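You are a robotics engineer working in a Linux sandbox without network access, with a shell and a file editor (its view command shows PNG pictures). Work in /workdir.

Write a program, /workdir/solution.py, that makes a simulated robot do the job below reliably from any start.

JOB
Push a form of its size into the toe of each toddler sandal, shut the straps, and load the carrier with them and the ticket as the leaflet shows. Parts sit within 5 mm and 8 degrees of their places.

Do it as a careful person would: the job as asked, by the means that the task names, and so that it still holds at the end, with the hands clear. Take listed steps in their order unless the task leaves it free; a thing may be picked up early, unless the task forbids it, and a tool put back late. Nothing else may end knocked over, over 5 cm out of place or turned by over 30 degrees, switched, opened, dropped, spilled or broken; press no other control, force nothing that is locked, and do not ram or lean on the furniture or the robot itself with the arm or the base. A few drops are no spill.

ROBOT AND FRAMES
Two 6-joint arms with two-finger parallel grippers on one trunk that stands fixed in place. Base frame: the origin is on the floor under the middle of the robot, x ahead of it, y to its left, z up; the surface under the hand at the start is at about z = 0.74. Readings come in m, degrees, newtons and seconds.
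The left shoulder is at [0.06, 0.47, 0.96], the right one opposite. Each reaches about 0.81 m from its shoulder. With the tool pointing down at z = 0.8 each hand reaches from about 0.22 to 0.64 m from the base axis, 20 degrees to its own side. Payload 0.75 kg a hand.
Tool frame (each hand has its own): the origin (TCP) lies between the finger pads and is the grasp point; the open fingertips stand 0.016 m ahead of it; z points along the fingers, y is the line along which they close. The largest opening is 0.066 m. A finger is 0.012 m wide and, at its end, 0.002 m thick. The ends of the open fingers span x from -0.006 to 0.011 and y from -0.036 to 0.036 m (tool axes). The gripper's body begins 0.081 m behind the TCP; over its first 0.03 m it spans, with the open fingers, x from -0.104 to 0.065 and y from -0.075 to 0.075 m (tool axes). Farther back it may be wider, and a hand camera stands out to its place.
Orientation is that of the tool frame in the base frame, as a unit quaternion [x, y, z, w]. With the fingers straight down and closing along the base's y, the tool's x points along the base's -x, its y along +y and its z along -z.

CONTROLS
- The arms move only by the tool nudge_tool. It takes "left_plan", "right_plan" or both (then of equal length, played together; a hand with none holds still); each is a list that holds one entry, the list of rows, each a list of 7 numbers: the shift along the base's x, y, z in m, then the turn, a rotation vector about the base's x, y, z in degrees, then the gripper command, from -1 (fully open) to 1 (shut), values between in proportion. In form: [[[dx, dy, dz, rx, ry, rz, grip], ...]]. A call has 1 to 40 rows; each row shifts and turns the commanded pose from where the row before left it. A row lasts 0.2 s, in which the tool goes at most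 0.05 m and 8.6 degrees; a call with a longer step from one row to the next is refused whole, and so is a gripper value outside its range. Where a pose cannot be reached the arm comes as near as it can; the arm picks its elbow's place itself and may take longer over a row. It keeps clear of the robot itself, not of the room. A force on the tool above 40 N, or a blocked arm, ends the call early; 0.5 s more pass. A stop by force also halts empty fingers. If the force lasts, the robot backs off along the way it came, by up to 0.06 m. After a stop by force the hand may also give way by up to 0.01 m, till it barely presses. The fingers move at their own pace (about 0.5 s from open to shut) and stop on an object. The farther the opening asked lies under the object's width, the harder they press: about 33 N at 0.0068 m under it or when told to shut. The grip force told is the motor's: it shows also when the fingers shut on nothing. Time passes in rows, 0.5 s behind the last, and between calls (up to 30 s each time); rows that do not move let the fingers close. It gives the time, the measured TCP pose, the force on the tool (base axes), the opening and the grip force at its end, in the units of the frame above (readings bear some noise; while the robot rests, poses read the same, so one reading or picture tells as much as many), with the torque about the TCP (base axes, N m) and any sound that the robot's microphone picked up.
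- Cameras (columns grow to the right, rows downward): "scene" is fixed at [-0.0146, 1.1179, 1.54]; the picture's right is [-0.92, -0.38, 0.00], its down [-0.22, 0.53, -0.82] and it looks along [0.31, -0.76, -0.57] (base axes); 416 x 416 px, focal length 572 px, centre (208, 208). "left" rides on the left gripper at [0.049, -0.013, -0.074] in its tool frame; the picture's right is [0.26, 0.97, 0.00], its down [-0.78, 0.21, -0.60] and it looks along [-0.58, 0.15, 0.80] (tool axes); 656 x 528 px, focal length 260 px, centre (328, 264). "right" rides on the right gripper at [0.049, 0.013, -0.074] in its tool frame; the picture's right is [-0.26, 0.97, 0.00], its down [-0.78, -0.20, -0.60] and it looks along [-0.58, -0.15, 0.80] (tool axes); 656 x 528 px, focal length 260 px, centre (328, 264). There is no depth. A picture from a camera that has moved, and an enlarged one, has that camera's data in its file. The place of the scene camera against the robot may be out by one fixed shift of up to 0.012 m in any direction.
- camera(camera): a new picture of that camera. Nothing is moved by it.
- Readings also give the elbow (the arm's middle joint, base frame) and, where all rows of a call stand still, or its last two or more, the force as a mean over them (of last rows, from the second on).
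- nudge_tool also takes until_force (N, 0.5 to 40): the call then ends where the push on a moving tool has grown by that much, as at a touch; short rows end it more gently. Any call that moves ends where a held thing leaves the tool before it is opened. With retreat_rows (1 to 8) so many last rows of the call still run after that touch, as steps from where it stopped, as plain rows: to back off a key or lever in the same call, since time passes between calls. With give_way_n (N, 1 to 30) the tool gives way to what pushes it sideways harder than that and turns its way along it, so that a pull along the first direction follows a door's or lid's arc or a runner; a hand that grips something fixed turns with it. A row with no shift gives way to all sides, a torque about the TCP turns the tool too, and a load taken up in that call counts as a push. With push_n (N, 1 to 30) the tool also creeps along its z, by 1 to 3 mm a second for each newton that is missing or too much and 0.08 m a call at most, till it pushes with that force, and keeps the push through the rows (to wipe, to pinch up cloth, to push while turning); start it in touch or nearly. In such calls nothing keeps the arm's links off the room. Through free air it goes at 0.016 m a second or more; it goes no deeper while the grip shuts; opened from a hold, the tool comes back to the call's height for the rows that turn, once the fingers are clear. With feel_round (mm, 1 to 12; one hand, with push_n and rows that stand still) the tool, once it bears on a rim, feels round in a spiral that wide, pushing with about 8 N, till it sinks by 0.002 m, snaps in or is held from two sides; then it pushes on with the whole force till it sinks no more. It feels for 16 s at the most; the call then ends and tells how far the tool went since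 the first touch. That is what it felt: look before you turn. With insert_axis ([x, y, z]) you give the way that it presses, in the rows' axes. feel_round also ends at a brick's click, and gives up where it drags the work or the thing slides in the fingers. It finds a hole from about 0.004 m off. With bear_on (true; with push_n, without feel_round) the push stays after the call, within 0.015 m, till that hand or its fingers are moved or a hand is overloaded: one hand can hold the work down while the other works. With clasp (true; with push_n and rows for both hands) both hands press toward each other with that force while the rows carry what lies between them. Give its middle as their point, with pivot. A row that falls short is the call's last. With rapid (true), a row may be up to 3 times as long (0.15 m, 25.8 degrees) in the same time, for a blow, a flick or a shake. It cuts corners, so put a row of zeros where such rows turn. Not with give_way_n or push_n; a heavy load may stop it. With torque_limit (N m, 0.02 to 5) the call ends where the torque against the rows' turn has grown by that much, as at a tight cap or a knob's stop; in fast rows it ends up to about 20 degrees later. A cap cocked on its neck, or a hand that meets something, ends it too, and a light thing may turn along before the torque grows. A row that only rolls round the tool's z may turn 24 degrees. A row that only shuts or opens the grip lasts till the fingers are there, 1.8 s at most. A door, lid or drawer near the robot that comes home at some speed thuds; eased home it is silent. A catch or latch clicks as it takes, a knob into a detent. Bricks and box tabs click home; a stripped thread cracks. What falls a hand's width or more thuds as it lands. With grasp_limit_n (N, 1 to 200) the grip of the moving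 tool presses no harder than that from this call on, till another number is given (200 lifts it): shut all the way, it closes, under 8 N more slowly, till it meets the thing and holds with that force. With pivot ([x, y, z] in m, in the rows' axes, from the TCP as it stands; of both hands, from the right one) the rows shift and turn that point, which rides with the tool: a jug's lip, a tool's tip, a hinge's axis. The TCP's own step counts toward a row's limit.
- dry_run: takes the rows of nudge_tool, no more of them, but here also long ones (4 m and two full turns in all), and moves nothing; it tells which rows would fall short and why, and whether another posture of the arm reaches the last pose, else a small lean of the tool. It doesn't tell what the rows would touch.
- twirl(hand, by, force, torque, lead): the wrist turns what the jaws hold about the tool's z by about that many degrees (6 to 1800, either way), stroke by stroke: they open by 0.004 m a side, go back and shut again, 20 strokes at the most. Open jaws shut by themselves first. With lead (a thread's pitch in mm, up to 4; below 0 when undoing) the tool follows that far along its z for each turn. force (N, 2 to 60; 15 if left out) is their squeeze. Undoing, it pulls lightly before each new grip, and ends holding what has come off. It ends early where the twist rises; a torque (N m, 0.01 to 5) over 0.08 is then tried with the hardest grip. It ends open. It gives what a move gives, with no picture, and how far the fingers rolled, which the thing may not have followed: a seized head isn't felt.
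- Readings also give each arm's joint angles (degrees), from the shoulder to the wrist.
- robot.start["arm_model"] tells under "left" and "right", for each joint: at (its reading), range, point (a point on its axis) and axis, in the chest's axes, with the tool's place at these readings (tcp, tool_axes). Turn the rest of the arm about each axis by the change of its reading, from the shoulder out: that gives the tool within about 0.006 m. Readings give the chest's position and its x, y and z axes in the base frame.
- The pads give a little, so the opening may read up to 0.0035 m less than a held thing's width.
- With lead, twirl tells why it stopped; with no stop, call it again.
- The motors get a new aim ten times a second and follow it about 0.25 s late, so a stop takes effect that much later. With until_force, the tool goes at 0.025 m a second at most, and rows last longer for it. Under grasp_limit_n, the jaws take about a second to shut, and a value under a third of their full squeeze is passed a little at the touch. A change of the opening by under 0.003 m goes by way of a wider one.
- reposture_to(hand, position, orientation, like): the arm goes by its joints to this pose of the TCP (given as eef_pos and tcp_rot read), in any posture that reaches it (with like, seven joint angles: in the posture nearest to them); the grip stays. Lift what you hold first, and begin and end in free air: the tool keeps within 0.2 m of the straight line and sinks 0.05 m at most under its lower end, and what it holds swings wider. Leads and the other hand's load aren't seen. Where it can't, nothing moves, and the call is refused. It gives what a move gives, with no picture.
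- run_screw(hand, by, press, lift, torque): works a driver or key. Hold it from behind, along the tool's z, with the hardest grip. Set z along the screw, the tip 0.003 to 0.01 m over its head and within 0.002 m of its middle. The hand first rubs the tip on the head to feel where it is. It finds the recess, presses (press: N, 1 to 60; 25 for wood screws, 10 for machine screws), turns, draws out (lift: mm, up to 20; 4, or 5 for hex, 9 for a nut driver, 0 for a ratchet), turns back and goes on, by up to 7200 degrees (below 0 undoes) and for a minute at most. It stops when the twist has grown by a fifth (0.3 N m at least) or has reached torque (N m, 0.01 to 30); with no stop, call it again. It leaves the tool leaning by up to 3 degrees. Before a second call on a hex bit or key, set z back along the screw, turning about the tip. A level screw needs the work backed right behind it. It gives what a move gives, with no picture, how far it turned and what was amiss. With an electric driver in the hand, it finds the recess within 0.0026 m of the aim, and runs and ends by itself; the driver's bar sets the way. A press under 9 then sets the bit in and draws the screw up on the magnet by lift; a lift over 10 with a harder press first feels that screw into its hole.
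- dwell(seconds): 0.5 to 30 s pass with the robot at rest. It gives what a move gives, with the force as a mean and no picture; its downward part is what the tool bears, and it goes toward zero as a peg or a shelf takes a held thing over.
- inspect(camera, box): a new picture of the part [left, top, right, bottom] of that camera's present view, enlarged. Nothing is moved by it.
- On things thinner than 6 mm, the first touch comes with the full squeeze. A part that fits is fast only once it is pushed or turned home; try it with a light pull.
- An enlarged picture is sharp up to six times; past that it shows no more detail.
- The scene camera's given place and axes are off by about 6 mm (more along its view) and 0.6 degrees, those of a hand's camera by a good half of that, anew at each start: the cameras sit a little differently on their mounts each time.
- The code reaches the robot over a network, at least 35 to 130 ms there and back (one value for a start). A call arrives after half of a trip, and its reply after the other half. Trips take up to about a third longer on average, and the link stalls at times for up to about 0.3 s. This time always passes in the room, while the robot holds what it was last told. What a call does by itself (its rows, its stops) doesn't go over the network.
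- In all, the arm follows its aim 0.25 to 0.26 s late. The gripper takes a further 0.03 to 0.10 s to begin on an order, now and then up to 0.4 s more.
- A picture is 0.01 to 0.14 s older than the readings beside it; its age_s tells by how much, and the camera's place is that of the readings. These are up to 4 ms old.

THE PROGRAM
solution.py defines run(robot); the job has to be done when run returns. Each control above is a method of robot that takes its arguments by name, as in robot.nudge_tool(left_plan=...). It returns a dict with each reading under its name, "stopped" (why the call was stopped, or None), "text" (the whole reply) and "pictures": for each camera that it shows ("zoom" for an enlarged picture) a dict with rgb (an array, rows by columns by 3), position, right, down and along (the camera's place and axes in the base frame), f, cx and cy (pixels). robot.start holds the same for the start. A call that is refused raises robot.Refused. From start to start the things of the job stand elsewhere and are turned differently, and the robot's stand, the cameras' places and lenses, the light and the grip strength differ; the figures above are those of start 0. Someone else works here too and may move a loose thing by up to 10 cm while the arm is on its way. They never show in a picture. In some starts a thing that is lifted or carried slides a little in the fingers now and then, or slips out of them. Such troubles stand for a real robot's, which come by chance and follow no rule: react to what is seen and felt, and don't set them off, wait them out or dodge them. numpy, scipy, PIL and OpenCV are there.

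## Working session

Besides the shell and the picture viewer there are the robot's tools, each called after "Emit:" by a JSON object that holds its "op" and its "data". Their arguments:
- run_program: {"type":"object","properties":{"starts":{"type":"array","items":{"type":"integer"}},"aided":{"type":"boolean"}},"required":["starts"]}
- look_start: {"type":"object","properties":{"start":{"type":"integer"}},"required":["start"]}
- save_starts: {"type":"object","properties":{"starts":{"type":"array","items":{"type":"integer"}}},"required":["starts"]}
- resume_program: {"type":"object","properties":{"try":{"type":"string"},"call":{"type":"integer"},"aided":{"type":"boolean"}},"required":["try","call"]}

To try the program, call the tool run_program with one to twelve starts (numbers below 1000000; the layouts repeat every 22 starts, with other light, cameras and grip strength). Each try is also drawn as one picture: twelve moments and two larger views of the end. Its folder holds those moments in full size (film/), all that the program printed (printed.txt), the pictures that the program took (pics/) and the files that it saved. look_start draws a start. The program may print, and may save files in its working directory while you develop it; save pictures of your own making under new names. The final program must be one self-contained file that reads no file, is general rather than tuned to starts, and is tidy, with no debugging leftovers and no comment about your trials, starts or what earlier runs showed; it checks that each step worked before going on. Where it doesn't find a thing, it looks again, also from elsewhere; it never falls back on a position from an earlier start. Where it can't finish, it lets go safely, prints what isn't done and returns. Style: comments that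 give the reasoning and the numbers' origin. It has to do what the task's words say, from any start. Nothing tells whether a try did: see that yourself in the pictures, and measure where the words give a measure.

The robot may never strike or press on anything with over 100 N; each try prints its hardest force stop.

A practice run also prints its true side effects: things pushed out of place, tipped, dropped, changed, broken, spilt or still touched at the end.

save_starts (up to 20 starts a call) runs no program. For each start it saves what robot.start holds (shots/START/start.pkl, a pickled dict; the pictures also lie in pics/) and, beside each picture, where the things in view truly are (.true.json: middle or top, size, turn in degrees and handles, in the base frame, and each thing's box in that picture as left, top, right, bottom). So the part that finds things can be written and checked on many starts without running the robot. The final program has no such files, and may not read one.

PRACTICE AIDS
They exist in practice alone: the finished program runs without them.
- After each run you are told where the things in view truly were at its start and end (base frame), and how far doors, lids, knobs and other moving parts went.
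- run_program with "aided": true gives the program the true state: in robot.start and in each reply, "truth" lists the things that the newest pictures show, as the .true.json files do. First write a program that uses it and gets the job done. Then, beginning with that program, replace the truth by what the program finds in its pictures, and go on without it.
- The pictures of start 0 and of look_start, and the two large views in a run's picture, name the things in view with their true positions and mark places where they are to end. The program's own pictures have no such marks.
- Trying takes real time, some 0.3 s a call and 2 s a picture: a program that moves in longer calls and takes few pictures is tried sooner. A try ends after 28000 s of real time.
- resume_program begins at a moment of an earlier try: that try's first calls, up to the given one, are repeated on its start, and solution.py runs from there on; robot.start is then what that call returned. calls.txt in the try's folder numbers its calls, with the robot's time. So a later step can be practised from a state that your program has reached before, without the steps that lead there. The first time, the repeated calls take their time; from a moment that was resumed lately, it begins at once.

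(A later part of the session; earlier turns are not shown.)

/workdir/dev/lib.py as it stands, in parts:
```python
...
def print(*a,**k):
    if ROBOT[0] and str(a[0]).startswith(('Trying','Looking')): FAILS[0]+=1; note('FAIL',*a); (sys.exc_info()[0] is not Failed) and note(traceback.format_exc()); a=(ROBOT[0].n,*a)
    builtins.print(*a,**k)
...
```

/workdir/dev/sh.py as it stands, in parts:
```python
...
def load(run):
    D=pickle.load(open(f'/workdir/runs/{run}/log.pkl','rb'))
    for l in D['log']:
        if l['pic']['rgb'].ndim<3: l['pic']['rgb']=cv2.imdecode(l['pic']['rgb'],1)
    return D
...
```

```bash
cd /workdir && cat src/p8_cell.py
```

```text
# ---------------------------------------------------------------- looking and getting about

# Heading, lean and side tilt (degrees, for the left hand) of the calibration views: spread so that every joint differs.
CALIBRATION_VIEWS = [(0, 10, -20), (-90, 10, 10), (170, -30, 0), (90, -10, -25), (-30, -15, 0)]
# Places (x, y, lean) for the left hand. The fingers hide much of the lower half of the picture, so it
# takes three lookouts to see one half of the table; the other three are for a second look.
LOOKOUTS = [(0.42, 0.09, 14), (0.32, 0.24, 2), (0.42, 0.38, 14)]
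OTHER_LOOKOUTS = [(0.47, 0.22, 25), (0.36, 0.5, 8), (0.28, 0.06, 0)]
SIDE_BY_SIDE = [(0.53, -0.37, -0.77), (0.53, 0.37, -0.77)]      # lines of sight: 35 degrees to each side, 50 down
PARKED = (0.28, 0.46, 0)
SEEN, CONFIRMED = 0.75, 0.45    # scores of refine() for a thing about, and just, where it is expected
FOUND = 0.85        # a score of identify(); things score above 1, and patches of like colour mostly under 0.75


def high_pose(arm, x, y, lean):
    return frame((x, y * arm.side, TABLE + 0.35), pointing(0, lean * DEG))


class Cell(Planner):
    """The two arms with their cameras, and what they have seen."""

    def __init__(self, robot):
        super().__init__([Arm(robot, "left"), Arm(robot, "right")])
        self.robot, self.active = robot, None
        self.held, self.hold = None, None       # what the active hand holds, and the tool's pose in that thing's frame

    def look(self, arm, target=None, radius=None):
        """A picture of the hand's whole view, or of `radius` round the target."""
        if target is None:
            return View(arm, self.robot.camera(camera=arm.name)["pictures"][arm.name], True)
        wide = self.robot.start["pictures"][arm.name]
        size = np.array(wide["rgb"].shape[1::-1])
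        local = apply(inv(arm.camera_pose(arm.joints)), target)
        half = size / 2 * np.clip(1.15 * radius / local[2] * wide["f"] / (size[1] / 2), 1 / 6, 1)
        centre = np.clip(local[:2] / local[2] * wide["f"] + (wide["cx"], wide["cy"]), half, size - half)
        corners = [int(value) for value in np.r_[centre - half, centre + half]]
        return View(arm, self.robot.inspect(camera=arm.name, box=corners)["pictures"]["zoom"], False)

    def travel(self, arm, goal):
        """Bring the hand to the goal. One arm works at a time; the other waits at its own side."""
        if self.active not in (None, arm):
            self.park()
        self.active = arm
        if self.held:
            path = self.carrying_route(arm, self.held, self.hold, goal)
        else:
            path = self.route(arm, hand(arm.opening), arm.goal, goal, self.obstacles(), CLEAR_HEIGHT, 0.02)
        if not path:
            raise Failed(f"there is no free way for the {arm.name} arm")
        arm.follow(path)

    def park(self):
        if self.active:
            self.travel(self.active, high_pose(self.active, *PARKED))
            self.active = None

    def open_up(self, arm):
        """Lift the empty hand clear of everything and open it fully, which frees the camera's view."""
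        if arm is self.active and hand(FULL_OPENING).lowest(arm.goal) < TABLE + CLEAR_HEIGHT:
            arm.move(*self.overhead(arm, hand(FULL_OPENING), arm.goal, CLEAR_HEIGHT))
        if arm.grip > -1:
            arm.set_opening(FULL_OPENING, grasp_limit_n=200)

    def look_round(self, arm, target, directions, radius=None):
        """Pictures of the target, taken as nearly along the directions as the arm can."""
        self.open_up(arm)
        poses, sights = (np.concatenate(found) for found in zip(*(self.viewpoints(arm, target, far) for far in (0.24, 0.29, 0.36))))
        if not len(poses):
            raise Failed(f"the {arm.name} hand finds no place to look from")
        costs, views = 4 * np.linalg.norm(poses[:, :3, 3] - target, axis=1), []
        for direction in directions:
            way = np.abs(arm.solve(poses) - arm.wanted).max(axis=1)
            best = np.argmin(costs + np.arccos(np.clip(sights @ unit(direction), -1, 1)) + 0.15 * way)
            self.travel(arm, poses[best])
            views.append(self.look(arm, *((target, radius) if radius else ())))
            costs += np.maximum(30 * DEG - np.arccos(np.clip(sights @ sights[best], -1, 1)), 0) * 2       # the next from elsewhere
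        return views

    def in_front(self, thing):
        """The parts of the things that may hide this one. The ticket stands above all but the block that holds it."""
        if thing is self.ticket:
            return Holder().at(thing.pose).placed
        return [part for other in self.things if other not in (thing, self.carrier) and gap(other.pose, thing.pose)[0] < thing.radius + 0.15
                for part in other.placed]

    # -- calibration

    def first_sighting(self, arm):
        for place in [LOOKOUTS[0], (0.42, 0.02, 22), (0.36, 0.02, 5), (0.45, 0.2, 20)]:
            arm.swing(high_pose(arm, *place))
            view = self.look(arm)
            carrier = rough_carrier_pose(view)
            if carrier is None:
                continue
            if self.carrier.pose is not None and abs(wrap(yaw_of(carrier) - yaw_of(self.carrier.pose))) > np.pi / 2:
                carrier = carrier @ HALF_TURN
            fit = fit_plate(view, carrier, (25, 12, 6, 3, 2))
            if fit:
                return view, carrier, fit
        raise Failed("the carrier is not to be seen")

    def calibrate(self):
        """The hands lie degrees off their readings. The carrier's outline, seen from all round, tells by how much."""
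        sightings, places, views = [], [], []
        for arm in self.arms:
            arm.errors[:] = 0
            arm.set_opening(FULL_OPENING)
            arm.swing(high_pose(arm, *PARKED))
        for arm in self.arms:
            view, carrier, fit = self.first_sighting(arm)
            places = places or [carrier]
            sightings.append((arm, view.joints, 0, *fit))
            misfit, used = adjust(self.arms, sightings, places), 0
            for heading, lean, side in CALIBRATION_VIEWS:
                self.carrier.pose = places[0]
                self.leaflet_foot = self.carrier.beads[:, 0].max() + 0.015
                wish = frame(R=pointing(heading * arm.side * DEG, lean * DEG, side * arm.side * DEG))
                options = [(gap(T, wish)[1] + 2 * aside, T) for aside in (0, 0.06, 0.12) for T in self.viewpoints(
                    arm, places[0][:3, 3] + (0, aside * arm.side, 0), 0.3, (heading + np.arange(-40, 41, 20)) * arm.side)[0]]
                if not options:
                    continue
                arm.swing(min(options, key=lambda option: option[0])[1])
                close = self.look(arm)
                fit = fit_plate(close, places[0], (30, 15, 8, 4, 2))
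                if fit:
                    views.append(close)
                    sightings.append((arm, close.joints, 0, *fit))
                    misfit, used = adjust(self.arms, sightings, places), used + 1
            arm.swing(high_pose(arm, *PARKED))
            if used < 4 or misfit.max() > 4:
                raise Failed("the views of the carrier do not agree")
        # The plate's outline is the same either way round; the white ticket holder tells which it is.
        rim = self.carrier.at(np.eye(4)).holder_beads[:, :3]
        for view in views:
            view.pose = view.arm.camera_pose(view.joints)
        self.carrier.pose = max(places[0], places[0] @ HALF_TURN,
                                key=lambda T: is_table(self.carrier.at(T).colours_in(views, rim)).mean())

    # -- finding things

    def track_carrier(self, views, reaches=(8, 4, 2)):
        """Follow the carrier, and its load with it, to where the views show it."""
        carrier, fits = self.carrier, []
        views = sorted(views, key=lambda view: -shown(view, carrier))[:3]
        for slack in 0, 0.03, 0.12:
            with self.supposing():
                if slack:
                    guesses = [carrier.at(carrier.pose @ frame(R=rot(2, turn * slack))) for turn in np.linspace(-6, 6, 21)]
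                    self.move_carrier(search(views, guesses, slack)[0][1].pose)
                for rounds in (14, 8, 4), reaches:       # the load, which hides part of the plate, moves along in between
                    pose, share, length = fit_outline(views, carrier, rounds, hiding=self.in_front(carrier))
                    self.move_carrier(pose)
            fits.append((share * (length > 0.25), pose))
            if fits[-1][0] > 0.75:      # its long sides alone, which fit anywhere along it, give up to 0.6
                break
        share, pose = max(fits, key=lambda fit: fit[0])
        if share < 0.45:
            raise Failed("the carrier is not where it was")
        self.move_carrier(pose)

    def candidates(self, kinds, place, views):
        """What may stand at the place, by the three best views of it: (score, thing), the best first."""
        guess = kinds[0].at(flat(*place, 0, self.support(place) + kinds[0].rest))
        views = best_views(views, guess)[:3]
        options = identify(views, kinds, guess.pose) if views else []
        for _, thing in list(options):
            if isinstance(thing, Form) and tilt_of(thing.pose) < DEG and gap(self.laid(thing).pose, thing.pose)[0] > MM:
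                options.append(refine(views, self.laid(refine(views, self.laid(thing))[1])))
        return sorted(options, key=lambda option: -option[0])

    def find(self, wanted, views):
        """Give each of the wanted things, which are alike in colour, its place; None where there is none for it.

        Returns the places that deserve a closer look.
        """
        kinds, places, spots = list({thing.name: thing for thing in wanted}.values()), [], []
        loaded = [apply(sandal.pose, sandal.parts[0]) for sandal in self.sandals
                  if sandal in self.load or sandal.form and sandal.pose is not None and sandal not in wanted]
        for view in views:
            for place in blobs(view, kinds[0]):
                if all(np.linalg.norm(place - other) > 0.03 for other in places) and not any(within(sole, place, 0) for sole in loaded):
                    places.append(place)
        found = [self.candidates(kinds, place, views) for place in places]
        for options in sorted(filter(None, found), key=lambda options: -options[0][0]):
            if all(gap(options[0][1].pose, other[0][1].pose)[0] > 0.04 for other in spots):
                spots.append(options)
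        best = [[max((option for option in options if option[1].name == thing.name), key=lambda option: option[0], default=(0, thing))
                 for options in spots] for thing in wanted]
        # The spare forms lie beyond the leaflet's foot.
        scores = np.array([[score and score - 5 * max(seen.pose[0, 3] - self.leaflet_foot - 0.08 * (seen.name == "ticket"), 0)
                            for score, seen in row] for row in best])
        for thing in wanted:
            thing.pose = None
        for row, column in zip(*linear_sum_assignment(scores, maximize=True)):
            if scores[row, column] > FOUND:
                wanted[row].pose = best[row][column][1].pose
        lacking = any(thing.pose is None for thing in wanted)
        return [apply(seen.pose, seen.middle) for (score, seen), *_ in spots if seen.pose[0, 3] < self.leaflet_foot + 0.1
                and (lacking and 0.4 < score < FOUND + 0.15 or score > FOUND and tilt_of(seen.pose) > 40 * DEG)][:3]

    def nearest_arm(self, point):
        return min(self.arms, key=lambda arm: np.linalg.norm(arm.shoulder - point) - 0.12 * (arm is self.active))

    def check_carrier(self, arm):
        views = self.look_round(arm, self.carrier.pose[:3, 3], [(0.3, 0, -1)])
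        self.track_carrier(views)
        return views

    def check_load(self, views):
        """Strike from the load what the views do not show in its place."""
        for thing in list(self.load):
            if near := best_views(views, thing)[:2]:
                score, seen = refine(near, thing, hiding=self.in_front(thing))
                if score < CONFIRMED or gap(seen.pose, thing.pose)[0] > 0.008:
                    self.load.remove(thing)

    def survey(self):
        """Look over the whole table and find all that is not in its place on the carrier."""
        groups, views = [self.sandals[:2], self.sandals[2:], self.forms, [self.ticket]], []
        for lookouts in LOOKOUTS, OTHER_LOOKOUTS:
            for arm in sorted(self.arms, key=lambda arm: arm is not self.active):
                self.open_up(arm)
                for place in lookouts:
                    self.travel(arm, high_pose(arm, *place))
                    views.append(self.look(arm))
            if lookouts is LOOKOUTS:
                self.track_carrier(views, (14, 8))
                self.check_load(views + self.check_carrier(self.nearest_arm(self.carrier.pose[:3, 3])))
                groups = [[thing for thing in group if thing not in self.load] for group in groups]
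            for group in filter(None, groups):
                if doubtful := self.find(group, views):
                    for place in doubtful:
                        with contextlib.suppress(Failed):
                            views += self.look_round(self.nearest_arm(place), place, SIDE_BY_SIDE, group[0].radius + 0.05)
                    self.find(group, views)
            groups = [group for group in groups if any(thing.pose is None for thing in group)]
            if not groups:
                break
        if self.ticket.pose is not None and self.support(self.ticket.pose[:3, 3]) == TABLE:
            self.stand.pose = raised(self.ticket.pose, -Ticket.rest)
        if self.floor is None:
            self.floor = np.vstack([thing.beads for thing in self.things if thing not in (self.stand, self.ticket)])
```

```bash
cd /workdir && cat src/p6_things.py
```

```text
# ---------------------------------------------------------------- room to move

TIP_EDGE = mm((-4, 0, 16), (8, 0, 16))


class Solid:
    """A union of convex parts, kept as their face planes."""

    def __init__(self, parts=()):
        self.corners, self.faces = np.vstack([np.zeros((0, 3)), *parts]), []
        for part in parts:
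            planes = ConvexHull(part).equations
            alike = np.triu(planes[:, :3] @ planes[:, :3].T > 0.997, 1).any(axis=0)
            self.faces.append(planes[~alike].astype(np.float32))

    def joined(self, other, pose):
        both = Solid()
        both.corners = np.vstack([self.corners, apply(pose, other.corners)])
        both.faces = self.faces + [(planes @ inv(pose)).astype(np.float32) for planes in other.faces]
        return both

    def lowest(self, poses):
        poses = np.asarray(poses)
        return (poses[..., 2, :3] @ self.corners.T).min(axis=-1) + poses[..., 2, 3]

    def room(self, poses, beads, enough=0.03):
        """At each pose, the distance to the nearest of the beads (x, y, z, radius), up to `enough`."""
        shape, poses = np.shape(poses)[:-2], np.reshape(poses, (-1, 4, 4))
        room = np.full(len(poses), enough)
        low, high = self.corners.min(axis=0) - enough, self.corners.max(axis=0) + enough
        for first in range(0, len(poses), 50):
            some = poses[first:first + 50]
            local = ((beads[:, :3] - some[:, None, :3, 3]) @ some[:, :3, :3]).astype(np.float32)
            which, bead = np.nonzero(np.all((local > low) & (local < high), axis=-1))
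            points = np.vstack([local[which, bead].T, np.ones(len(bead), np.float32)])
            distances = np.min([(planes @ points).max(axis=0) for planes in self.faces], axis=0)
            np.minimum.at(room, first + which, distances - beads[bead, 3])
        return room.reshape(shape)


@functools.lru_cache(None)
def hand_solid(opening_mm):
    fingers = finger_parts(opening_mm * MM)
    return Solid([piece for finger in fingers for piece in (finger[:8], finger[4:])] + HAND_BODY)


def hand(opening):
    return hand_solid(round(opening / MM))


BODY = Solid(HAND_BODY)


def beads(line, radius, step):
    """Balls (x, y, z, radius) strung along a polyline."""
    points = resample(np.asarray(line, float), step, closed=False)
    return np.c_[points, np.full(len(points), radius)]


def ring(half_x, half_y, z):
    return [(x * half_x, y * half_y, z) for x, y in [(1, 1), (-1, 1), (-1, -1), (1, -1), (1, 1)]]


def tips_at(point, R):
    """The tool's pose with the lower corner of the fingertips' edge at the point; near upright, its middle."""
    share = np.clip(0.5 - 3 * R[2, 0], 0, 1)
    return frame(point - R @ (TIP_EDGE[0] + share * (TIP_EDGE[1] - TIP_EDGE[0])), R)


def leaning(lean, turned):
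    """The tips swung toward +x by `lean`, with the hand's camera facing +x or, if `turned`, -x."""
    return pointing(np.pi, -lean) if turned else pointing(0, lean)


def awkwardness(lean, turned):
    """A hand is best tilted some 20 degrees with its camera underneath: the long bracket is then out of the way."""
    return abs((-lean if turned else lean) - 20 * DEG) / (40 * DEG)


# ---------------------------------------------------------------- things

class Thing:
    """Something on the table: its outline, beads that fill it for clearances, and the holds it offers.

    A hold is a tool pose in the thing's frame. `colours` tests for the thing and for its background.
    `pale` and `deep` are points that look whitish and that do not; they tell its two ends apart.
    """
    name, pose, parts, own_beads, colours, pale, deep = "", None, (), None, None, None, None
    holds, hold_costs = None, None
    play = np.r_[3 * MM, 1 * MM, 3 * MM, 0.06, 0.15, 0.1]       # how it may shift and turn between the pads (tool axes)
    rest = 0.0      # the height of its origin above what it stands on
    stances = [np.eye(4)]       # the ways in which it may stand
    haul_cost = 1   # of carrying it a metre to a stop
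    reaches = 9, 6, 4, 2        # how far (mm) its edges are sought in the rounds of a fit

    def offer(self, holds):
        """Of these (hold, cost), keep those in which the hand's body is well off the table."""
        self.holds, self.hold_costs = map(np.array, zip(*(entry for entry in holds if BODY.lowest(entry[0]) > 8 * MM)))

    @property
    def beads(self):
        return np.c_[apply(self.pose, self.own_beads[:, :3]), self.own_beads[:, 3]]

    @property
    def outlines(self):
        """Sets of convex parts whose silhouettes show, each with the tests for the colours inside and outside."""
        return [(self.parts, self.colours)]

    @property
    def bulk(self):
        return self.parts

    @property
    def placed(self):
        return [apply(self.pose, part) for part in self.bulk]

    @property
    def middle(self):
        corners = np.vstack(self.parts)
        return (corners.min(axis=0) + corners.max(axis=0)) / 2

    @property
    def radius(self):
        return np.linalg.norm(np.vstack(self.bulk) - self.middle, axis=1).max()

    def solid(self):
        return Solid(self.bulk)

    def squeeze(self, hold):
        return self.grip_force

    def tire_of(self, hold):
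        """A hold is only needed again if it has failed, so the next try should lean toward another."""
        self.hold_costs = self.hold_costs + 0.7 * np.all(self.holds == hold, axis=(1, 2))

    def colours_in(self, views, points):
        return np.vstack([view.colours_at(apply(self.pose, points)) for view in views])

    def evidence(self, views):
        """What speaks for this pose besides the silhouette."""
        if self.pale is None:
            return 0
        pale, deep = (self.colours_in(views, points).min(axis=1) for points in (self.pale, self.deep))
        return 0.4 * (pale.mean() - deep.mean()) if len(pale) and len(deep) else 0

    def at(self, pose):
        moved = copy.copy(self)
        moved.pose = pose
        return moved


WALL_PINCHES = [(2.62, 15), (1.7, 33)]     # places along COLLAR, and the angle at which the wall lies between the pads


class Sandal(Thing):
    approach_opening, grip_force, held_opening = 0.026, 200, (0.002, 0.009)
    play = np.r_[2 * MM, 1 * MM, 2 * MM, 0.02, 0.04, 0.06]

    def __init__(self, size, foot, pose=None):
        self.size, self.foot, self.pose, self.scale = size, foot, pose, SCALE[size]
        self.name = f"sandal {size} {'L' if foot > 0 else 'R'}"
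        self.parts, self.strap = sandal_parts(size, foot), STRAP_OPEN
        # On the carrier, the open strap of a right sandal leans on the left one.
        self.strap_rest, self.strap_stop = (STRAP_OPEN, 125 * DEG) if foot > 0 else (92 * DEG, 96 * DEG)
        self.form = None                            # the form in it, with its pose in the sandal's frame
        self.stuffed = self.latched = False         # whether its form is known to be home, and its strap to have caught
        self.colours = SANDAL_COLOUR[size], is_ground
        collar = COLLAR(np.linspace(-3, 3, 25))
        seam = at_height(collar * (1.113, 0.98, 1) + (4.1, 0, 0), 16.6)
        arch = rounded(0, 180, 25, 3.65, 2.2)
        lines = [beads(collar, 3, 4), beads([collar[0], seam[0]], 3, 3), beads([collar[-1], seam[-1]], 3, 3),
                 beads((2 * collar + seam) / 3, 1.5, 7), beads((collar + 2 * seam) / 3, 1.5, 7),
                 beads([(-80, 0, 36), (-92, 0, 43)], 6, 5),                                     # pull tab
                 *[beads([(0, y, 19), (18, y, 19)], 2.5, 4) for y in (-35, 35)],                # hinge and catch
                 beads(np.c_[np.full(25, VAMP_EDGE + 1), arch * (34, 37.5) + (0, 13.6)], 1.7, 3)]
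        self.pale = collar * self.scale * MM
        self.deep = np.vstack([box((-40, -20, 0), (-12, 12), [FOOTBED]), box((62, 68), (-12, 0, 12), [32])]) * self.scale * MM
        sole, toe = self.parts[:2]
        self.piping = [(self.pale[k:k + 3, None] + 3 * self.scale * MM * BALL).reshape(-1, 3) for k in range(0, 24, 2)]
        self.piping += strips(toe.reshape(-1, 13, 3), 2)
        self.body_beads = np.vstack([np.vstack(lines) * self.scale * MM,
                                     np.c_[np.vstack([sole[30:90], toe[:-13:2]]), np.zeros(132)]])
        # One finger inside the heel wall and one outside, 16 mm down from its edge: a thin wall between
        # flat pads can take the full squeeze, and neither strap nor toe is covered.
        # The pads' middle is 2 mm toward the camera. With the camera behind the heel, it sees more of the sandal.
        holds = []
        for (place, heading), side, lean, turned in itertools.product(WALL_PINCHES, (1, -1), np.arange(-50, 51, 10) * DEG, (0, 1)):
            pinched = frame(COLLAR(-side * place) * self.scale * MM - mm(0, 0, 8), rot(2, side * heading * DEG) @ leaning(lean, turned))
            holds.append((pinched @ frame(mm(-2, 0, -7)), awkwardness(lean, turned) + 1.5 * (place < 2) + 2 * turned))
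        self.offer(holds)

    @property
    def own_beads(self):
        line = strap_points(self.size, self.foot, self.strap, np.vstack([STRAP_LINE, STRAP_TAB]))
        return np.vstack([self.body_beads] + [beads(line + mm(x * self.scale, 0, 0), 1.5 * MM, 4 * MM) for x in (-9.5, 0, 9.5)])

    @property
    def form_home(self):
        return self.pose @ frame(mm(FORM_HOME, 0, FOOTBED) * self.scale)

    @property
    def form_errors(self):
        """How far its form is short of home, off its axis, and turned."""
        x, y, _ = self.form.pose[:3, 3]
        return FORM_HOME * self.scale * MM - x, abs(y), abs(yaw_of(self.form.pose))

    @property
    def outlines(self):
        """The yellow pair's cream piping hardly shows against the table, but well against the inside."""
        return super().outlines + [(self.piping, (is_pale, is_deep))] * (self.size == 21)

    @property
    def bulk(self):
        return self.parts + strap_parts(self.size, self.foot, self.strap)

    def strap_angle(self, views):
        """How far the strap is open, to about 6 degrees. In red light it is bright, but for a stripe along its outside."""
        line = resample(STRAP_LINE[2:], 3, closed=False)

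        def score(angle):
            middle = strap_points(self.size, self.foot, angle, line)
            outward = np.cross(np.gradient(middle, axis=0), (self.foot, 0, 0))
            total = 0
            for view in views:
                outside = np.sum((apply(inv(self.pose), view.pose[:3, 3]) - middle) * outward, axis=1) > 0
                across = np.array([(-8.5, 8.5, -13.5, 0 if facing else 13.5) for facing in outside]) * self.scale * MM
                pixels = view.project(apply(self.pose, middle[:, None] + across[..., None] * (1, 0, 0)))
                seen = lookup(view.fingers, pixels.reshape(-1, 2)).reshape(-1, 4).max(axis=1) == 0
                total += np.nansum(sample(view.image, pixels)[seen, :, 0].clip(0.4, 0.8) @ (1, 1, -1, -1))
            return total

        return max(np.arange(0, self.strap_stop + DEG, 2 * DEG), key=score)


class Form(Thing):
    colours, haul_cost = (is_black, is_not_black), 12

    def __init__(self, size, pose=None):
        self.size, self.pose, self.scale, self.name = size, pose, SCALE[size], f"form {size}"
        shell = form_shell(size)
        self.parts, self.width = strips(shell, 2), 0.0516 * self.scale
        self.solid = Solid([shell.reshape(-1, 3)])
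        self.rim = resample(np.r_[shell[:, 0], shell[::-1, -1]], 2 * MM, closed=False)
        self.approach_opening = self.width + 0.013
        self.held_opening = 0.7 * self.width, self.width + 0.002
        self.pale = box((-34, -31, -28), (-3, 0, 3), [33]) * self.scale * MM        # the size label
        self.deep = box((22, 26, 30), (-4, 0, 4), [14]) * self.scale * MM
        self.own_beads = np.vstack([np.c_[self.solid.corners, np.zeros(len(self.solid.corners))], beads(shell[-1], 0, 2.5 * MM)])
        # Across the widest place. On the table the tips end just above the rim, on walls that slope by 27 degrees;
        # friction alone keeps the form in, and only if the hand leans so that the pads' corners bite.
        # Propped up, it lets them reach past the rim, which is a firm hold.
        leans = [(2, lean, max(30 - abs(lean), 0) / 8) for lean in range(-45, 46, 5) if abs(lean) >= 15]
        leans += [(-4.5, lean, 0) for lean in range(-45, 21, 5)]
        self.offer((tips_at(mm(-4 * self.scale, 0, z), leaning(lean * DEG, turned)), awkwardness(lean * DEG, turned) + doubt)
                   for z, lean, doubt in leans for turned in (0, 1) if awkwardness(lean * DEG, turned) < 1.05)

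    @property
    def outlines(self):
        return [(self.parts, (is_glossy_black, is_not_black))] + Label(self.size).outlines

    def allow_for_falls(self):
        """It stands on its rim, but after a fall it may also rest on its open rear or on its back."""
        turns = [frame(R=rot(1, -angle * DEG)) for angle in (0, 64, 195)]
        self.stances = [raised(turn, -self.solid.lowest(turn)) for turn in turns]

    @staticmethod
    def is_firm(hold):
        return apply(hold, TIP_EDGE)[:, 2].min() < 0

    def squeeze(self, hold):
        """On the sloping walls, a hard squeeze would shoot the form out of the fingers."""
        return 15 if self.is_firm(hold) else 8


class Label(Thing):
    """The size label on a form's lip, in the form's frame. It is all that shows well of a form in the toe."""
    name, colours, reaches = "label", (is_pale, is_glossy_black), (2, 1, 0.7)

    def __init__(self, size):
        self.parts = [FORM_LABEL * SCALE[size] * MM]


class Ticket(Thing):
    """The origin is at the middle of the lower edge, x square to the card. Both faces are printed alike."""
    name, approach_opening, grip_force, held_opening = "ticket", FULL_OPENING, 12, (0.038, 0.056)
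    parts, rest = [box((-1, 1), (-27, 27), (0, 75)) * MM], 0.0075      # in its stand
    own_beads = np.vstack([beads([(0, -26, z), (0, 26, z)], 1, 6) for z in np.linspace(1, 74, 12)]) * MM

    def __init__(self, pose=None):
        self.pose, self.colours = pose, (is_orange, is_not_orange)
        # By the side edges: only so can the hand lie back toward its shoulder, which the far stand needs.
        # Where it has to come at a skew, it reaches as far past the middle as the farther edge lies.
        self.offer((frame(mm(0, 0, z), pointing((face + skew) * DEG, lean * DEG)) @ frame(mm(0, 0, max(27 * np.sin(abs(skew) * DEG) - 3, 0))),
                    (skew / 10) ** 2 + abs(lean - 40) / 40 + (z - 62) / 10)
                   for face in (0, 180) for skew in range(-30, 31, 5) for lean in range(10, 71, 5) for z in (62, 69))

    def evidence(self, views):
        """Blue shows round its foot: the stand, or the carrier."""
        colours = self.colours_in(views, box((-20, 20), (-35, 35), [0]) * MM)
        return 0.5 * is_plate(colours).mean() - 0.1 if len(colours) else 0


class Stand(Thing):
    name, approach_opening, grip_force, held_opening = "ticket stand", 0.02, 200, (-0.001, 0.004)
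    colours = is_plate, is_table
    parts = [box((-25, 25), (-40, 40), (0, 8)) * MM, box((-9, 9), (-32, 32), (0, 24)) * MM]
    own_beads = np.vstack([beads(ring(25, 40, 8), 0, 7), beads(ring(9, 32, 24), 0, 7)]) * MM

    def __init__(self):
        # The block is too low for a far reach, so it is slid along by the ticket in it, pinched from either edge.
        self.offer((tips_at(mm(0, -end * 12, z), pointing(end * np.pi / 2, lean * DEG)), abs(lean - 40) / 40 + z / 50)
                   for end in (1, -1) for z in (48, 58, 66) for lean in range(30, 71, 5))


SLOT_DEPTH = 0.016      # of the ticket's stand and of its holder


class Holder(Thing):
    """The white block on the carrier that takes the ticket; the origin is at the bottom of its slot."""
    name, colours, parts = "ticket holder", (is_grey, is_plate), [box((-9, 9), (-32, 32), (0, 16)) * MM]


class Carrier(Thing):
    name, colours = "carrier", (is_plate, is_bare)
    # Where the sandals' origins and the ticket's lower edge belong, measured in calibrated close-ups.
    pockets = {(24, 1): frame(mm(-12, 157.5, 7)), (24, -1): frame(mm(-12, 45.5, 7)),
               (21, 1): frame(mm(-20.2, -58, 7)), (21, -1): frame(mm(-20.2, -158.5, 7))}
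    slot = frame(mm(90.1, -108.1, 12))
    parts = [np.vstack([at_height(plate_outline()[0][::2], z) for z in (0, PLATE_TOP)]), apply(slot, Holder.parts[0])]
    own_beads = np.vstack([beads(ring(108, 210, 12), 0, 7), beads(ring(9, 32, 16) + slot[:3, 3] / MM, 0, 5)]) * MM

    @property
    def holder_beads(self):
        return self.beads[self.own_beads[:, 2] > PLATE_TOP + MM]

    def place_of(self, sandal):
        return self.pose @ self.pockets[sandal.size, sandal.foot]


# ---------------------------------------------------------------- finding things

class Patch:
    """What a view shows round a point, redrawn as a map on the level plane through it."""

    def __init__(self, view, centre, cells, cell, hiding):
        self.eye, self.level, self.cell = view.pose[:3, 3], centre[2], cell
        self.size, self.corner = np.array([cells, cells]), centre[:2] - cells * cell / 2
        x, y = np.meshgrid(*(self.corner[:, None] + (np.arange(cells) + 0.5) * cell))
        pixels = view.project(np.dstack([x, y, np.full_like(x, self.level)]))
        self.seen = lookup(view.fingers, pixels.reshape(-1, 2)).reshape(cells, cells) + covered(self, hiding) == 0
        self.colours = np.nan_to_num(sample(view.image, pixels))

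    def project(self, points):
        rays = points - self.eye
        return (self.eye[:2] + rays[:, :2] * (self.level - self.eye[2]) / np.minimum(rays[:, 2:], -0.01) - self.corner) / self.cell


def search(views, guesses, slack, hiding=()):
    """Slide the silhouette of each guess (a thing at a pose; all about one place) over the views, by up to `slack`.

    Returns each guess's best (score, thing), the best first. A silhouette that is full of the thing's
    colour in all views, with none of it round about, scores 1.
    """
    first = guesses[0]
    cell, centre = first.radius / 30, apply(first.pose, first.middle)
    border = int(slack / cell) + 1
    patches = [Patch(view, centre, 90 + 2 * border, cell, hiding) for view in views]
    maps = [[(test(patch.colours) & patch.seen).astype(np.float32) for test in first.colours] for patch in patches]
    found = []
    for thing in guesses:
        scores, shown, parts = 0, 0, thing.placed
        for patch, (own, ground) in zip(patches, maps):
            inside = covered(patch, parts)[border:-border, border:-border].astype(np.float32)
            around = cv2.dilate(inside, np.ones((11, 11), np.uint8)) - inside
            inside, around = inside / max(inside.sum(), 1), around / max(around.sum(), 1)
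            scores += cv2.matchTemplate(own - ground / 2, inside, cv2.TM_CCORR) - cv2.matchTemplate(own, around, cv2.TM_CCORR)
            shown += np.sum(inside * patch.seen[border:-border, border:-border])
        _, score, _, at = cv2.minMaxLoc(scores / max(shown, 0.4))
        thing = thing.at(shifted(thing.pose, np.r_[np.subtract(at, border) * cell, 0]))
        found.append((score + thing.evidence(views), thing))
    return sorted(found, key=lambda entry: -entry[0])


def shown(view, thing):
    """The share of the thing that is in the picture and not behind the fingers."""
    return np.mean(lookup(view.fingers, view.project(thing.beads[:, :3])) == 0)


def best_views(views, thing):
    """Those of the views that show most of the thing, the fullest and nearest first."""
    return sorted((view for view in views if shown(view, thing) > 0.5), key=lambda view: gap(view.pose, thing.pose)[0] - shown(view, thing))


def blobs(view, thing):
    """Where on the table there are patches of the thing's colour that are about as large as it."""
    mask = (thing.colours[0](cv2.GaussianBlur(view.image, (0, 0), 1)) & (view.fingers == 0)).astype(np.uint8)
    _, _, stats, centres = cv2.connectedComponentsWithStats(cv2.morphologyEx(mask, cv2.MORPH_CLOSE, np.ones((5, 5), np.uint8)))
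    radius = thing.radius
    for area, place in zip(stats[1:, cv2.CC_STAT_AREA], view.on_plane(centres[1:], TABLE + thing.rest + thing.middle[2])):
        span = radius * view.focal / apply(inv(view.pose), place)[2]
        around = view.colours_at(at_height(place[:2] + (radius + 0.02) * rounded(0, 345, 24, 2), TABLE))
        # Only within the arms' reach, and not on the floor or on the robot's own platform.
        if (0.15 < area / span ** 2 < 5 and 0.2 < place[0] < 0.85 and abs(place[1]) < 0.7
                and np.sum(is_table(around) | is_plate(around)) > len(around) / 4):
            yield place[:2]


def refine(views, thing, freedom=ON_TABLE, about=None, hiding=()):
    """Fit the thing to the views, and score the fit by area and edges: (score, thing)."""
    pose, share, _ = fit_outline(views, thing, thing.reaches, freedom, about, hiding)
    return search(views, [thing.at(pose)], 0, hiding)[0][0] + share / 2, thing.at(pose)


def identify(views, kinds, pose, turns=24):
    """Which of the kinds stands with its middle near the pose's origin, and how: the best few (score, thing)."""
    guesses = [thing.at(pose @ frame(R=rot(2, 2 * np.pi * k / turns)) @ shifted(stance, -apply(stance, thing.middle) * (1, 1, 0)))
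               for thing in kinds for stance in thing.stances for k in range(turns)]
    distinct = []
    for score, thing in search(views, guesses, 0.03):
        if score > 0.3 and all(thing.name != other.name or gap(thing.pose, other.pose)[1] > 40 * DEG for other in distinct):
            distinct.append(thing)
    return [refine(views, thing) for thing in distinct[:2 + 2 * len(kinds[0].stances)]]
```

```bash
cd /workdir && cat dev/e12.py dev/devlib.py dev/off.py dev/ck.py dev/sh.py; ls runs/056_start19 | head -50; cat runs/056_start19/printed.txt | tail -20
```

```text
RESUME=None
MOST_TRIES=5
def run(robot):
    robot=Counting(robot); t=time.process_time(); j=None
    try:
        if RESUME:
            j,_=restore(robot,*RESUME)
        else:
            j=Job(robot)
            j.begin()
            for th in j.things: note(th.name,ps(th.pose))
        j.work()
        j.finish()
    except Exception as e: print('FAILED',repr(e)); note(traceback.format_exc())
    finally: print('calls',robot.n,'pics',len(LOG),'cpu %.0f'%(time.process_time()-t)); save(errors=[a.errors for a in j.arms],carrier=j.carrier.pose)


import pickle,os,time,traceback,sys
np.set_printoptions(precision=4,suppress=True,linewidth=160)
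LOG=[]; LAGS=[]; OUT=[]; ROBOT=[None]
def ps(T): return 'None' if T is None else '(%.1f %.1f %.1f | y%.1f p%.1f r%.1f)'%(*(T[:3,3]*1e3),*Rotation.from_matrix(T[:3,:3]).as_euler('ZYX',degrees=True))
def pos(x,y,z): return np.array([x,y,z])*MM
def note(*a):
    if ROBOT[0]: OUT.append('%4d/%3d '%(ROBOT[0].n,len(LOG)-1)+' '.join(map(str,a)))
def callers(k,n=2,skip=('traced','<listcomp>','<genexpr>','look','look_round','vinit')):
    f=sys._getframe(k); out=[]
    while f and len(out)<n:
        if f.f_code.co_name not in skip: out.append(f.f_code.co_name)
        f=f.f_back
    return '<'.join(out)
_vinit=View.__init__
def vinit(self,arm,picture,wide):
    _vinit(self,arm,picture,wide)
    if getattr(arm.robot,'counting',0):
        pic=dict(picture); pic['rgb']=cv2.imencode('.png',picture['rgb'])[1]
        self.log=dict(tag=callers(2),n=arm.robot.n,arm=arm.name,pic=pic,joints=self.joints,opening=arm.opening,pose=self.pose,errors=arm.errors.copy(),mount=arm.mount,shoulder=arm.shoulder,truth=arm.robot.truth,wide=wide,white=np.median(arm.whites,axis=0)); LOG.append(self.log)
View.__init__=vinit
_fit=fit_outline
def fit_outline(views,thing,reaches,freedom=ON_TABLE,about=None,hiding=()):
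    pose=thing.pose; r=_fit(views,thing,reaches,freedom,about,hiding); c=callers(2)
    if ROBOT[0] and not c.startswith('identify') and 'refine' not in callers(2,1,()):
        note('   fit',c,thing.name,'d',ps(inv(pose)@r[0]),'share %.2f len %.2f'%r[1:])
        for v in views: v.log.setdefault('ov',[]).extend(apply(r[0],p) for p in thing.parts); v.log.setdefault('fits',[]).append((thing.name,pose,r,hiding,freedom,about,len(LOG)-1,c))
    return r
_refine=refine; _last=[]
def refine(views,thing,freedom=ON_TABLE,about=None,hiding=()):
    r=_refine(views,thing,freedom,about,hiding); _last.append((r[0],r[1].pose,hiding)); return r
_sight=Job.sight
def sight(self,thing,views,freedom=ON_TABLE):
    p0=thing.pose; _last.clear()
    try: return _sight(self,thing,views,freedom)
    finally:
        if ROBOT[0] and _last:
            sc,p,hiding=max(_last,key=lambda e:e[0]); c=callers(2,1); note('   sight',c,thing.name,'d',ps(inv(p0)@p),'score',*['%.2f'%e[0] for e in _last])
            for v in views: v.log.setdefault('ov',[]).extend(apply(p,q) for q in thing.parts); v.log.setdefault('fits',[]).append((thing.name,p0,(p,sc,0),hiding,freedom,None,len(LOG)-1,c))
Job.sight=sight
def save(**kw):
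    pickle.dump(dict(log=LOG,lags=LAGS,**kw),open('log.pkl','wb')); open('trace.txt','w').write('\n'.join(OUT)+'\n')
class Counting:
    counting=1
    def __init__(s,robot,n=0): s.__dict__.update(r=robot,n=n,start=robot.start,Refused=robot.Refused,truth=None); ROBOT[0]=s
    def __getattr__(s,k):
        if k.startswith('__'): raise AttributeError(k)
        f=getattr(s.r,k)
        def g(*a,**kw):
            s.n+=1; r=f(*a,**kw)
            if r.get('pictures'): s.truth=r.get('truth')
            for l in r['text'].split('\n'):
                if 'heard' in l or 'out of reach' in l: note('   SOUND',l[:180])
            if r.get('stopped'): note('   STOP',r['stopped'])
            return r
        return g
def brief(x):
    if isinstance(x,(Thing,Arm)): return x.name
    if isinstance(x,np.ndarray): return ps(x) if x.shape==(4,4) else str((x*1e3).round()) if x.size<4 else '..'
    if isinstance(x,(float,np.floating)): return '%.4f'%x
    if isinstance(x,(list,tuple)): return '[%s]'%','.join(map(brief,x)) if len(x)<5 else '..'
    return str(x)[:20]
def trace(cls,name,result=False):
    f=getattr(cls,name)
    def traced(self,*a,**kw):
        if not result: note(name,*map(brief,a))
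        r=f(self,*a,**kw)
        if result: note(' ',name,brief(a[0]) if a else '','->',brief(r))
        return r
    traced.__name__=name; setattr(cls,name,traced)
for _n in 'survey seat insert_form push_form shove straighten shut_strap load_ticket clear move_stand slot_in restore_carrier pick put_down push_carrier recover'.split(): trace(Job,_n)
_sf=Job.sight_form
def sight_form(self,s,form):
    try: return _sf(self,s,form)
    finally:
        if len(_last)>2:
            sc,p,hiding=max(_last[2:],key=lambda e:e[0]); T=[t for t in self.robot.truth or [] if 'toe form' in t['name'] and np.linalg.norm(np.subtract(t['centre'],s.pose[:3,3]))<.08]
            S=[t for t in self.robot.truth or [] if t['name'].endswith('toddler sandal') and np.linalg.norm(np.subtract(t['centre'],s.pose[:3,3]))<.05]
            tr=''
            if T and S: d=rot(2,-(S[0]['yaw']+90)*DEG)@np.subtract(T[0]['centre'],S[0]['centre'])*1e3; tr='true (%.1f %.1f %.1f) y%d tilt %d'%(d[0]-7*s.scale,d[1],d[2],(T[0]['yaw']-S[0]['yaw']+180)%360-180,T[0]['tilt'])
            note('   form',ps(inv(s.pose)@p),'score',*['%.2f'%e[0] for e in _last[2:]],tr)
            for l in LOG[-2:]: l.setdefault('ov',[]).extend(apply(p,q) for q in form.parts); l.setdefault('fits',[]).append((form.name,p,(p,sc,0),hiding,ON_TABLE,None,len(LOG)-1,'form'))
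Job.sight_form=sight_form
for _n in 'is_seated'.split(): trace(Job,_n,True)
_follow=Arm.follow
def follow(self,path,free=True,band=1.0):
    trim=0.; q0=self.joints.copy(); _follow(self,path,free,band); d=difference(self.pose,self.goal)
    LAGS.append(dict(n=self.robot.n,arm=self.name,tag=callers(3,2),q0=q0,path=np.array(path),q=self.joints.copy(),slack=self.slack.copy(),free=free,trim=trim,d=d,stick=self.stick.copy(),op=self.opening,grip=self.grip,lead=self.lead(self.wanted)+trim,command=self.command))
    if np.linalg.norm(d[:3])>.003 or not(free or np.any(trim)): note('   lag',callers(3,2),(d[:3]*1e3).round(1),(d[3:]/DEG).round(1),'op',self.opening)
Arm.follow=follow
_chk=Job.check_grip
def check_grip(self,arm): note('   grip',arm.opening); _chk(self,arm)
Job.check_grip=check_grip
_seated=Job.is_seated
def is_seated(self,s,v): note('   off',ps(inv(self.carrier.place_of(s))@s.pose)); return _seated(self,s,v)
Job.is_seated=is_seated
_sa=Sandal.strap_angle
def strap_angle(self,views):
    a=_sa(self,views)
    if ROBOT[0]: note('   strap %.0f'%(a/DEG),[t['now'] for t in ROBOT[0].truth or [] if 'strap' in t['name'] and ('left' in t['name'])==(self.foot>0) and ('pink' in t['name'])==(self.size==24)])
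    return a
Sandal.strap_angle=strap_angle
class _P(pickle.Pickler):
    def persistent_id(s,o):
        if isinstance(o,Counting): return 'robot'
        if (isinstance(o,type) or callable(o)) and globals().get(getattr(o,'__name__',None)) is o and getattr(o,'__module__',0)==Arm.__module__: return 'c:'+o.__name__
def checkpoint(robot,state,tag=''):
    for a in state[0].arms: a.reply={k:v for k,v in a.reply.items() if k!='pictures'}
    with open(f'ck{robot.n}.pkl','wb') as f: _P(f).dump((robot.start,state))
    note('CHECKPOINT',robot.n,tag)
def restore(robot,run,n):
    class U(pickle.Unpickler):
        def persistent_load(s,k): return robot if k=='robot' else globals()[k[2:]]
    robot.n=n; robot.start,state=U(open(f'/workdir/runs/{run}/ck{n}.pkl','rb')).load(); return state
def true_form(j,arm,s,tag):
    j.look(arm); tr=j.robot.truth or []
    T=sorted([t for t in tr if 'toe form' in t['name']],key=lambda t:np.linalg.norm(np.subtract(t['centre'],s.pose[:3,3])))
    S=[t for t in tr if t['name'].endswith('toddler sandal') and np.linalg.norm(np.subtract(t['centre'],s.pose[:3,3]))<.05]
    if T and S:
        d=rot(2,-(S[0]['yaw']+90)*DEG)@np.subtract(T[0]['centre'],S[0]['centre'])*1e3
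        note('   TRUE',tag,'(%.1f %.1f %.1f) y%d tilt %d'%(d[0]-7*s.scale,d[1],d[2],T[0]['yaw']-S[0]['yaw'],T[0]['tilt']),'tool',ps(inv(s.pose)@arm.pose),'op',arm.opening)
_attempt=Job.attempt; FAILS=[0]
def attempt(self,aim,*a):
    if FAILS[0]>7: raise RuntimeError('too many failures')
    checkpoint(self.robot,(self,0),aim); return _attempt(self,aim,*a)
Job.attempt=attempt
import builtins
def print(*a,**k):
    if ROBOT[0] and str(a[0]).startswith(('Trying','Looking')): FAILS[0]+=1; note('FAIL',*a); (sys.exc_info()[0] is not Failed) and note(traceback.format_exc()); a=(ROBOT[0].n,*a)
    builtins.print(*a,**k)
_cl=Job.check_load
def check_load(self,views):
    _last.clear(); L=list(self.load); _cl(self,views)
    if L: note('   load',[t.name for t in L if t not in self.load],*['%.2f'%e[0] for e in _last],'of',len(L))
Job.check_load=check_load
_find=Job.find
def find(self,wanted,views):
    r=_find(self,wanted,views)
    if r or any(t.pose is None for t in wanted): note('   find',[(t.name,t.pose is not None) for t in wanted],'doubt',brief(r))
    return r
Job.find=find
_cr=Job.carrying_route
def carrying_route(self,arm,thing,hold,goal):
    t=time.process_time(); p=_cr(self,arm,thing,hold,goal)
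    if p: h=thing.solid.lowest(np.array([arm.tool_pose(q) for q in p])@inv(hold))-TABLE; note('   carry',len(p),(h[::4]*1e3).round().astype(int),'cpu %.1f'%(time.process_time()-t))
    return p
Job.carrying_route=carrying_route
from sh import *
from pl1 import world,mkarm,layout
def views_of(run,idx=None):
    D=pickle.load(open(f'/workdir/runs/{run}/log.pkl','rb')); st=int(run.split('start')[1]); A={n:mkarm(n,st) for n in('left','right')}; V={}
    for i,l in enumerate(D['log']):
        if idx is not None and i not in idx: continue
        l['pic']['rgb']=cv2.imdecode(l['pic']['rgb'],1)
        a=A[l['arm']]; a.mount=l['mount']; a.shoulder=l['shoulder']; a.errors=l['errors']; a.whites=[l['white']]; a.reply={l['arm']+'_opening':l['opening']}
        v=View(a,l['pic'],False); v.log=l; V[i]=v
    return D,V
def thing_of(name,parts0):
    for t in [Sandal(24,1),Sandal(24,-1),Sandal(21,1),Sandal(21,-1),Form(24),Form(21),Ticket(),Stand(),Carrier()]:
        if t.parts[0].shape==parts0.shape and np.allclose(t.parts[0],parts0,atol=1e-5): return t
def named(n): return [t for t in [Sandal(24,1),Sandal(24,-1),Sandal(21,1),Sandal(21,-1),Form(24),Form(21),Ticket(),Stand(),Carrier()] if t.name==n][0]
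def fit_thing(v,k=-1):
    F=v.log['fits']; name,p0,r=F[k][:3]
    if not name.startswith('is_'): return named(name).at(p0)
    start=sum({'is_pink':5,'is_yellow':5,'is_plate':2}.get(f[0],1) for f in F[:k])
    return thing_of(name,apply(inv(r[0]),v.log['ov'][start])).at(p0)
def edges_img(v,th,pose,reach=3,hiding=(),size=520,crop=True):
    R=[]; pixel=np.linalg.norm(v.pose[:3,3]-pose[:3,3])/v.focal
    for parts,colours in th.outlines:
        pts,px,nm=outline(v,[apply(pose,p) for p in parts],max(2*MM/pixel,2)); seen=lookup(v.fingers|covered(v,hiding,grow=int(v.focal/100)),px)==0; px,nm=px[seen],nm[seen]
        if len(px): R.append((px,nm,*find_edges(v,px,nm,max(reach*MM/pixel,1.5),*colours)))
    allp=np.vstack([r[0] for r in R]) if R else np.array([[0,0],v.size]); lo,hi=allp.min(0)-15,allp.max(0)+15; k=size/(hi-lo).max(); M=np.array([[k,0,-k*lo[0]+k/2-.5],[0,k,-k*lo[1]+k/2-.5]])
    im=cv2.warpAffine((255*(v.log['pic']['rgb'][...,::-1]/255)**.8).astype(np.uint8),M,(size,size),flags=cv2.INTER_CUBIC)
    for r in R:
      for p,n,o,f in zip(*r):
        q=((p-lo)*k).astype(int).tolist(); cv2.circle(im,q,2 if f else 1,(0,200,0) if f and abs(o)*pixel<2.5*np.hypot(.4*MM,.4*pixel) else (0,0,255) if f else (255,128,0),-1)
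        if f: cv2.line(im,q,((p+o*n-lo)*k).astype(int).tolist(),(0,255,255),1)
    return im
def true_of(v,word): return [t for t in v.log['truth'] or [] if word in t['name']]
if __name__=='__main__':
    run=lastrun() if sys.argv[1]=='-' else sys.argv[1]; idx=[int(a.split(':')[0]) for a in sys.argv[2:]]; D,V=views_of(run,idx); S=[]
    for a,i in zip(sys.argv[2:],idx):
        v=V[i]; k=int(a.split(':')[1]) if ':' in a else -1; f=v.log['fits'][k]; th=fit_thing(v,k); r=f[2]
        if os.environ.get('REFIT'): r=fit_outline([v],th,(9,6,4,2),*((th.play,v.tool) if v.log['tag'].startswith('sight_held') else (ON_TABLE,None)),f[3])
        S.append(edges_img(v,th,r[0],hiding=f[3])); print(i,th.name,ps(f[1]),ps(r[0]),'%.2f %.2f'%r[1:])
    mont(S,'/workdir/tmp/m.png',3,1)
from off import *
import lib
class Dummy: pass
def ck(run,n):
    r=Dummy(); return restore(r,run,n)[0]
from vw import *
import glob
def lastrun(): return sorted(glob.glob('/workdir/runs/[0-9]*'))[-1].split('/')[-1]
def load(run):
    D=pickle.load(open(f'/workdir/runs/{run}/log.pkl','rb'))
    for l in D['log']:
        if l['pic']['rgb'].ndim<3: l['pic']['rgb']=cv2.imdecode(l['pic']['rgb'],1)
    return D
def draw(l,g=1,i=''):
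    im=(255*(l['pic']['rgb'][...,::-1]/255)**g).astype(np.uint8)
    for P in l.get('ov',[]): cv2.polylines(im,[(cv2.convexHull(projl(l,P).astype(np.float32)).clip(-3000,3000)*16-8).astype(np.int32)],True,(0,255,0),1,cv2.LINE_AA,4)
    cv2.putText(im,'%s %s %s'%(i,l['arm'][0],l['tag']),(5,22),0,.7,(0,255,255),2); return im
if __name__=='__main__':
    run=lastrun() if sys.argv[1]=='-' else sys.argv[1]
    L=load(run)['log']; A=sys.argv[4:]
    def ok(i,l):
        for a in A:
            if a[0].isdigit():
                lo,_,hi=a.partition('-')
                if int(lo)<=i<=int(hi or lo): return True
            elif l['tag'].startswith(a): return True
        return not A
    S=[draw(l,.8,i) for i,l in enumerate(L) if ok(i,l)]
    mont(S,'/workdir/tmp/m.png',int(sys.argv[2]),float(sys.argv[3])); print(run,len(S),'of',len(L))
calls.txt
ck111.pkl
ck150.pkl
ck170.pkl
ck183.pkl
ck205.pkl
ck262.pkl
ck294.pkl
ck307.pkl
ck338.pkl
ck378.pkl
ck395.pkl
ck413.pkl
ck462.pkl
ck496.pkl
ck513.pkl
ck528.pkl
ck562.pkl
ck595.pkl
ck628.pkl
ck661.pkl
ck70.pkl
film
film.png
log.pkl
pics
printed.txt
solution.py
trace.txt
528 Trying to put the ticket into its holder: the ticket is not to be seen.
562 Trying to put the ticket into its holder: the ticket is not to be seen.
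595 Trying to put the ticket into its holder: the ticket is not to be seen.
628 Trying to put the ticket into its holder: the ticket is not to be seen.
661 Trying to put the ticket into its holder: the ticket is not to be seen.
Not done: put the ticket into its holder; push the carrier back; check the load.
calls 697 pics 149 cpu 148
```

```bash
cd /workdir/dev && export OMP_NUM_THREADS=1 && python3 sh.py 056_start19 4 0.6 12-27 && python3 -c "
from sh import *
L=load('056_start19')['log']
for i in range(0,30): print(i,L[i]['tag'],L[i]['arm'])
print([t for t in L[13]['truth'] if 'ticket' in t['name']])
"
```

```text
056_start19 16 of 149
0 first_sighting<calibrate left
1 calibrate<begin left
2 calibrate<begin left
3 calibrate<begin left
4 calibrate<begin left
5 calibrate<begin left
6 first_sighting<calibrate right
7 calibrate<begin right
8 calibrate<begin right
9 calibrate<begin right
10 calibrate<begin right
11 calibrate<begin right
12 survey<recover left
13 survey<recover left
14 survey<recover left
15 survey<recover right
16 survey<recover right
17 survey<recover right
18 check_carrier<survey right
19 survey<recover right
20 survey<recover right
21 survey<recover right
22 survey<recover left
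23 survey<recover left
24 survey<recover left
25 pick<fetch right
26 sight_held<put_down right
27 pick<fetch left
28 sight_held<put_down left
29 examine<seat left
[{'name': 'lot ticket', 'centre': [0.738, -0.294, 0.785], 'size': [0.054, 0.002, 0.075], 'yaw': -70.0, 'tilt': 0, 'foot_top_z': [0.748, 0.823]}]
```

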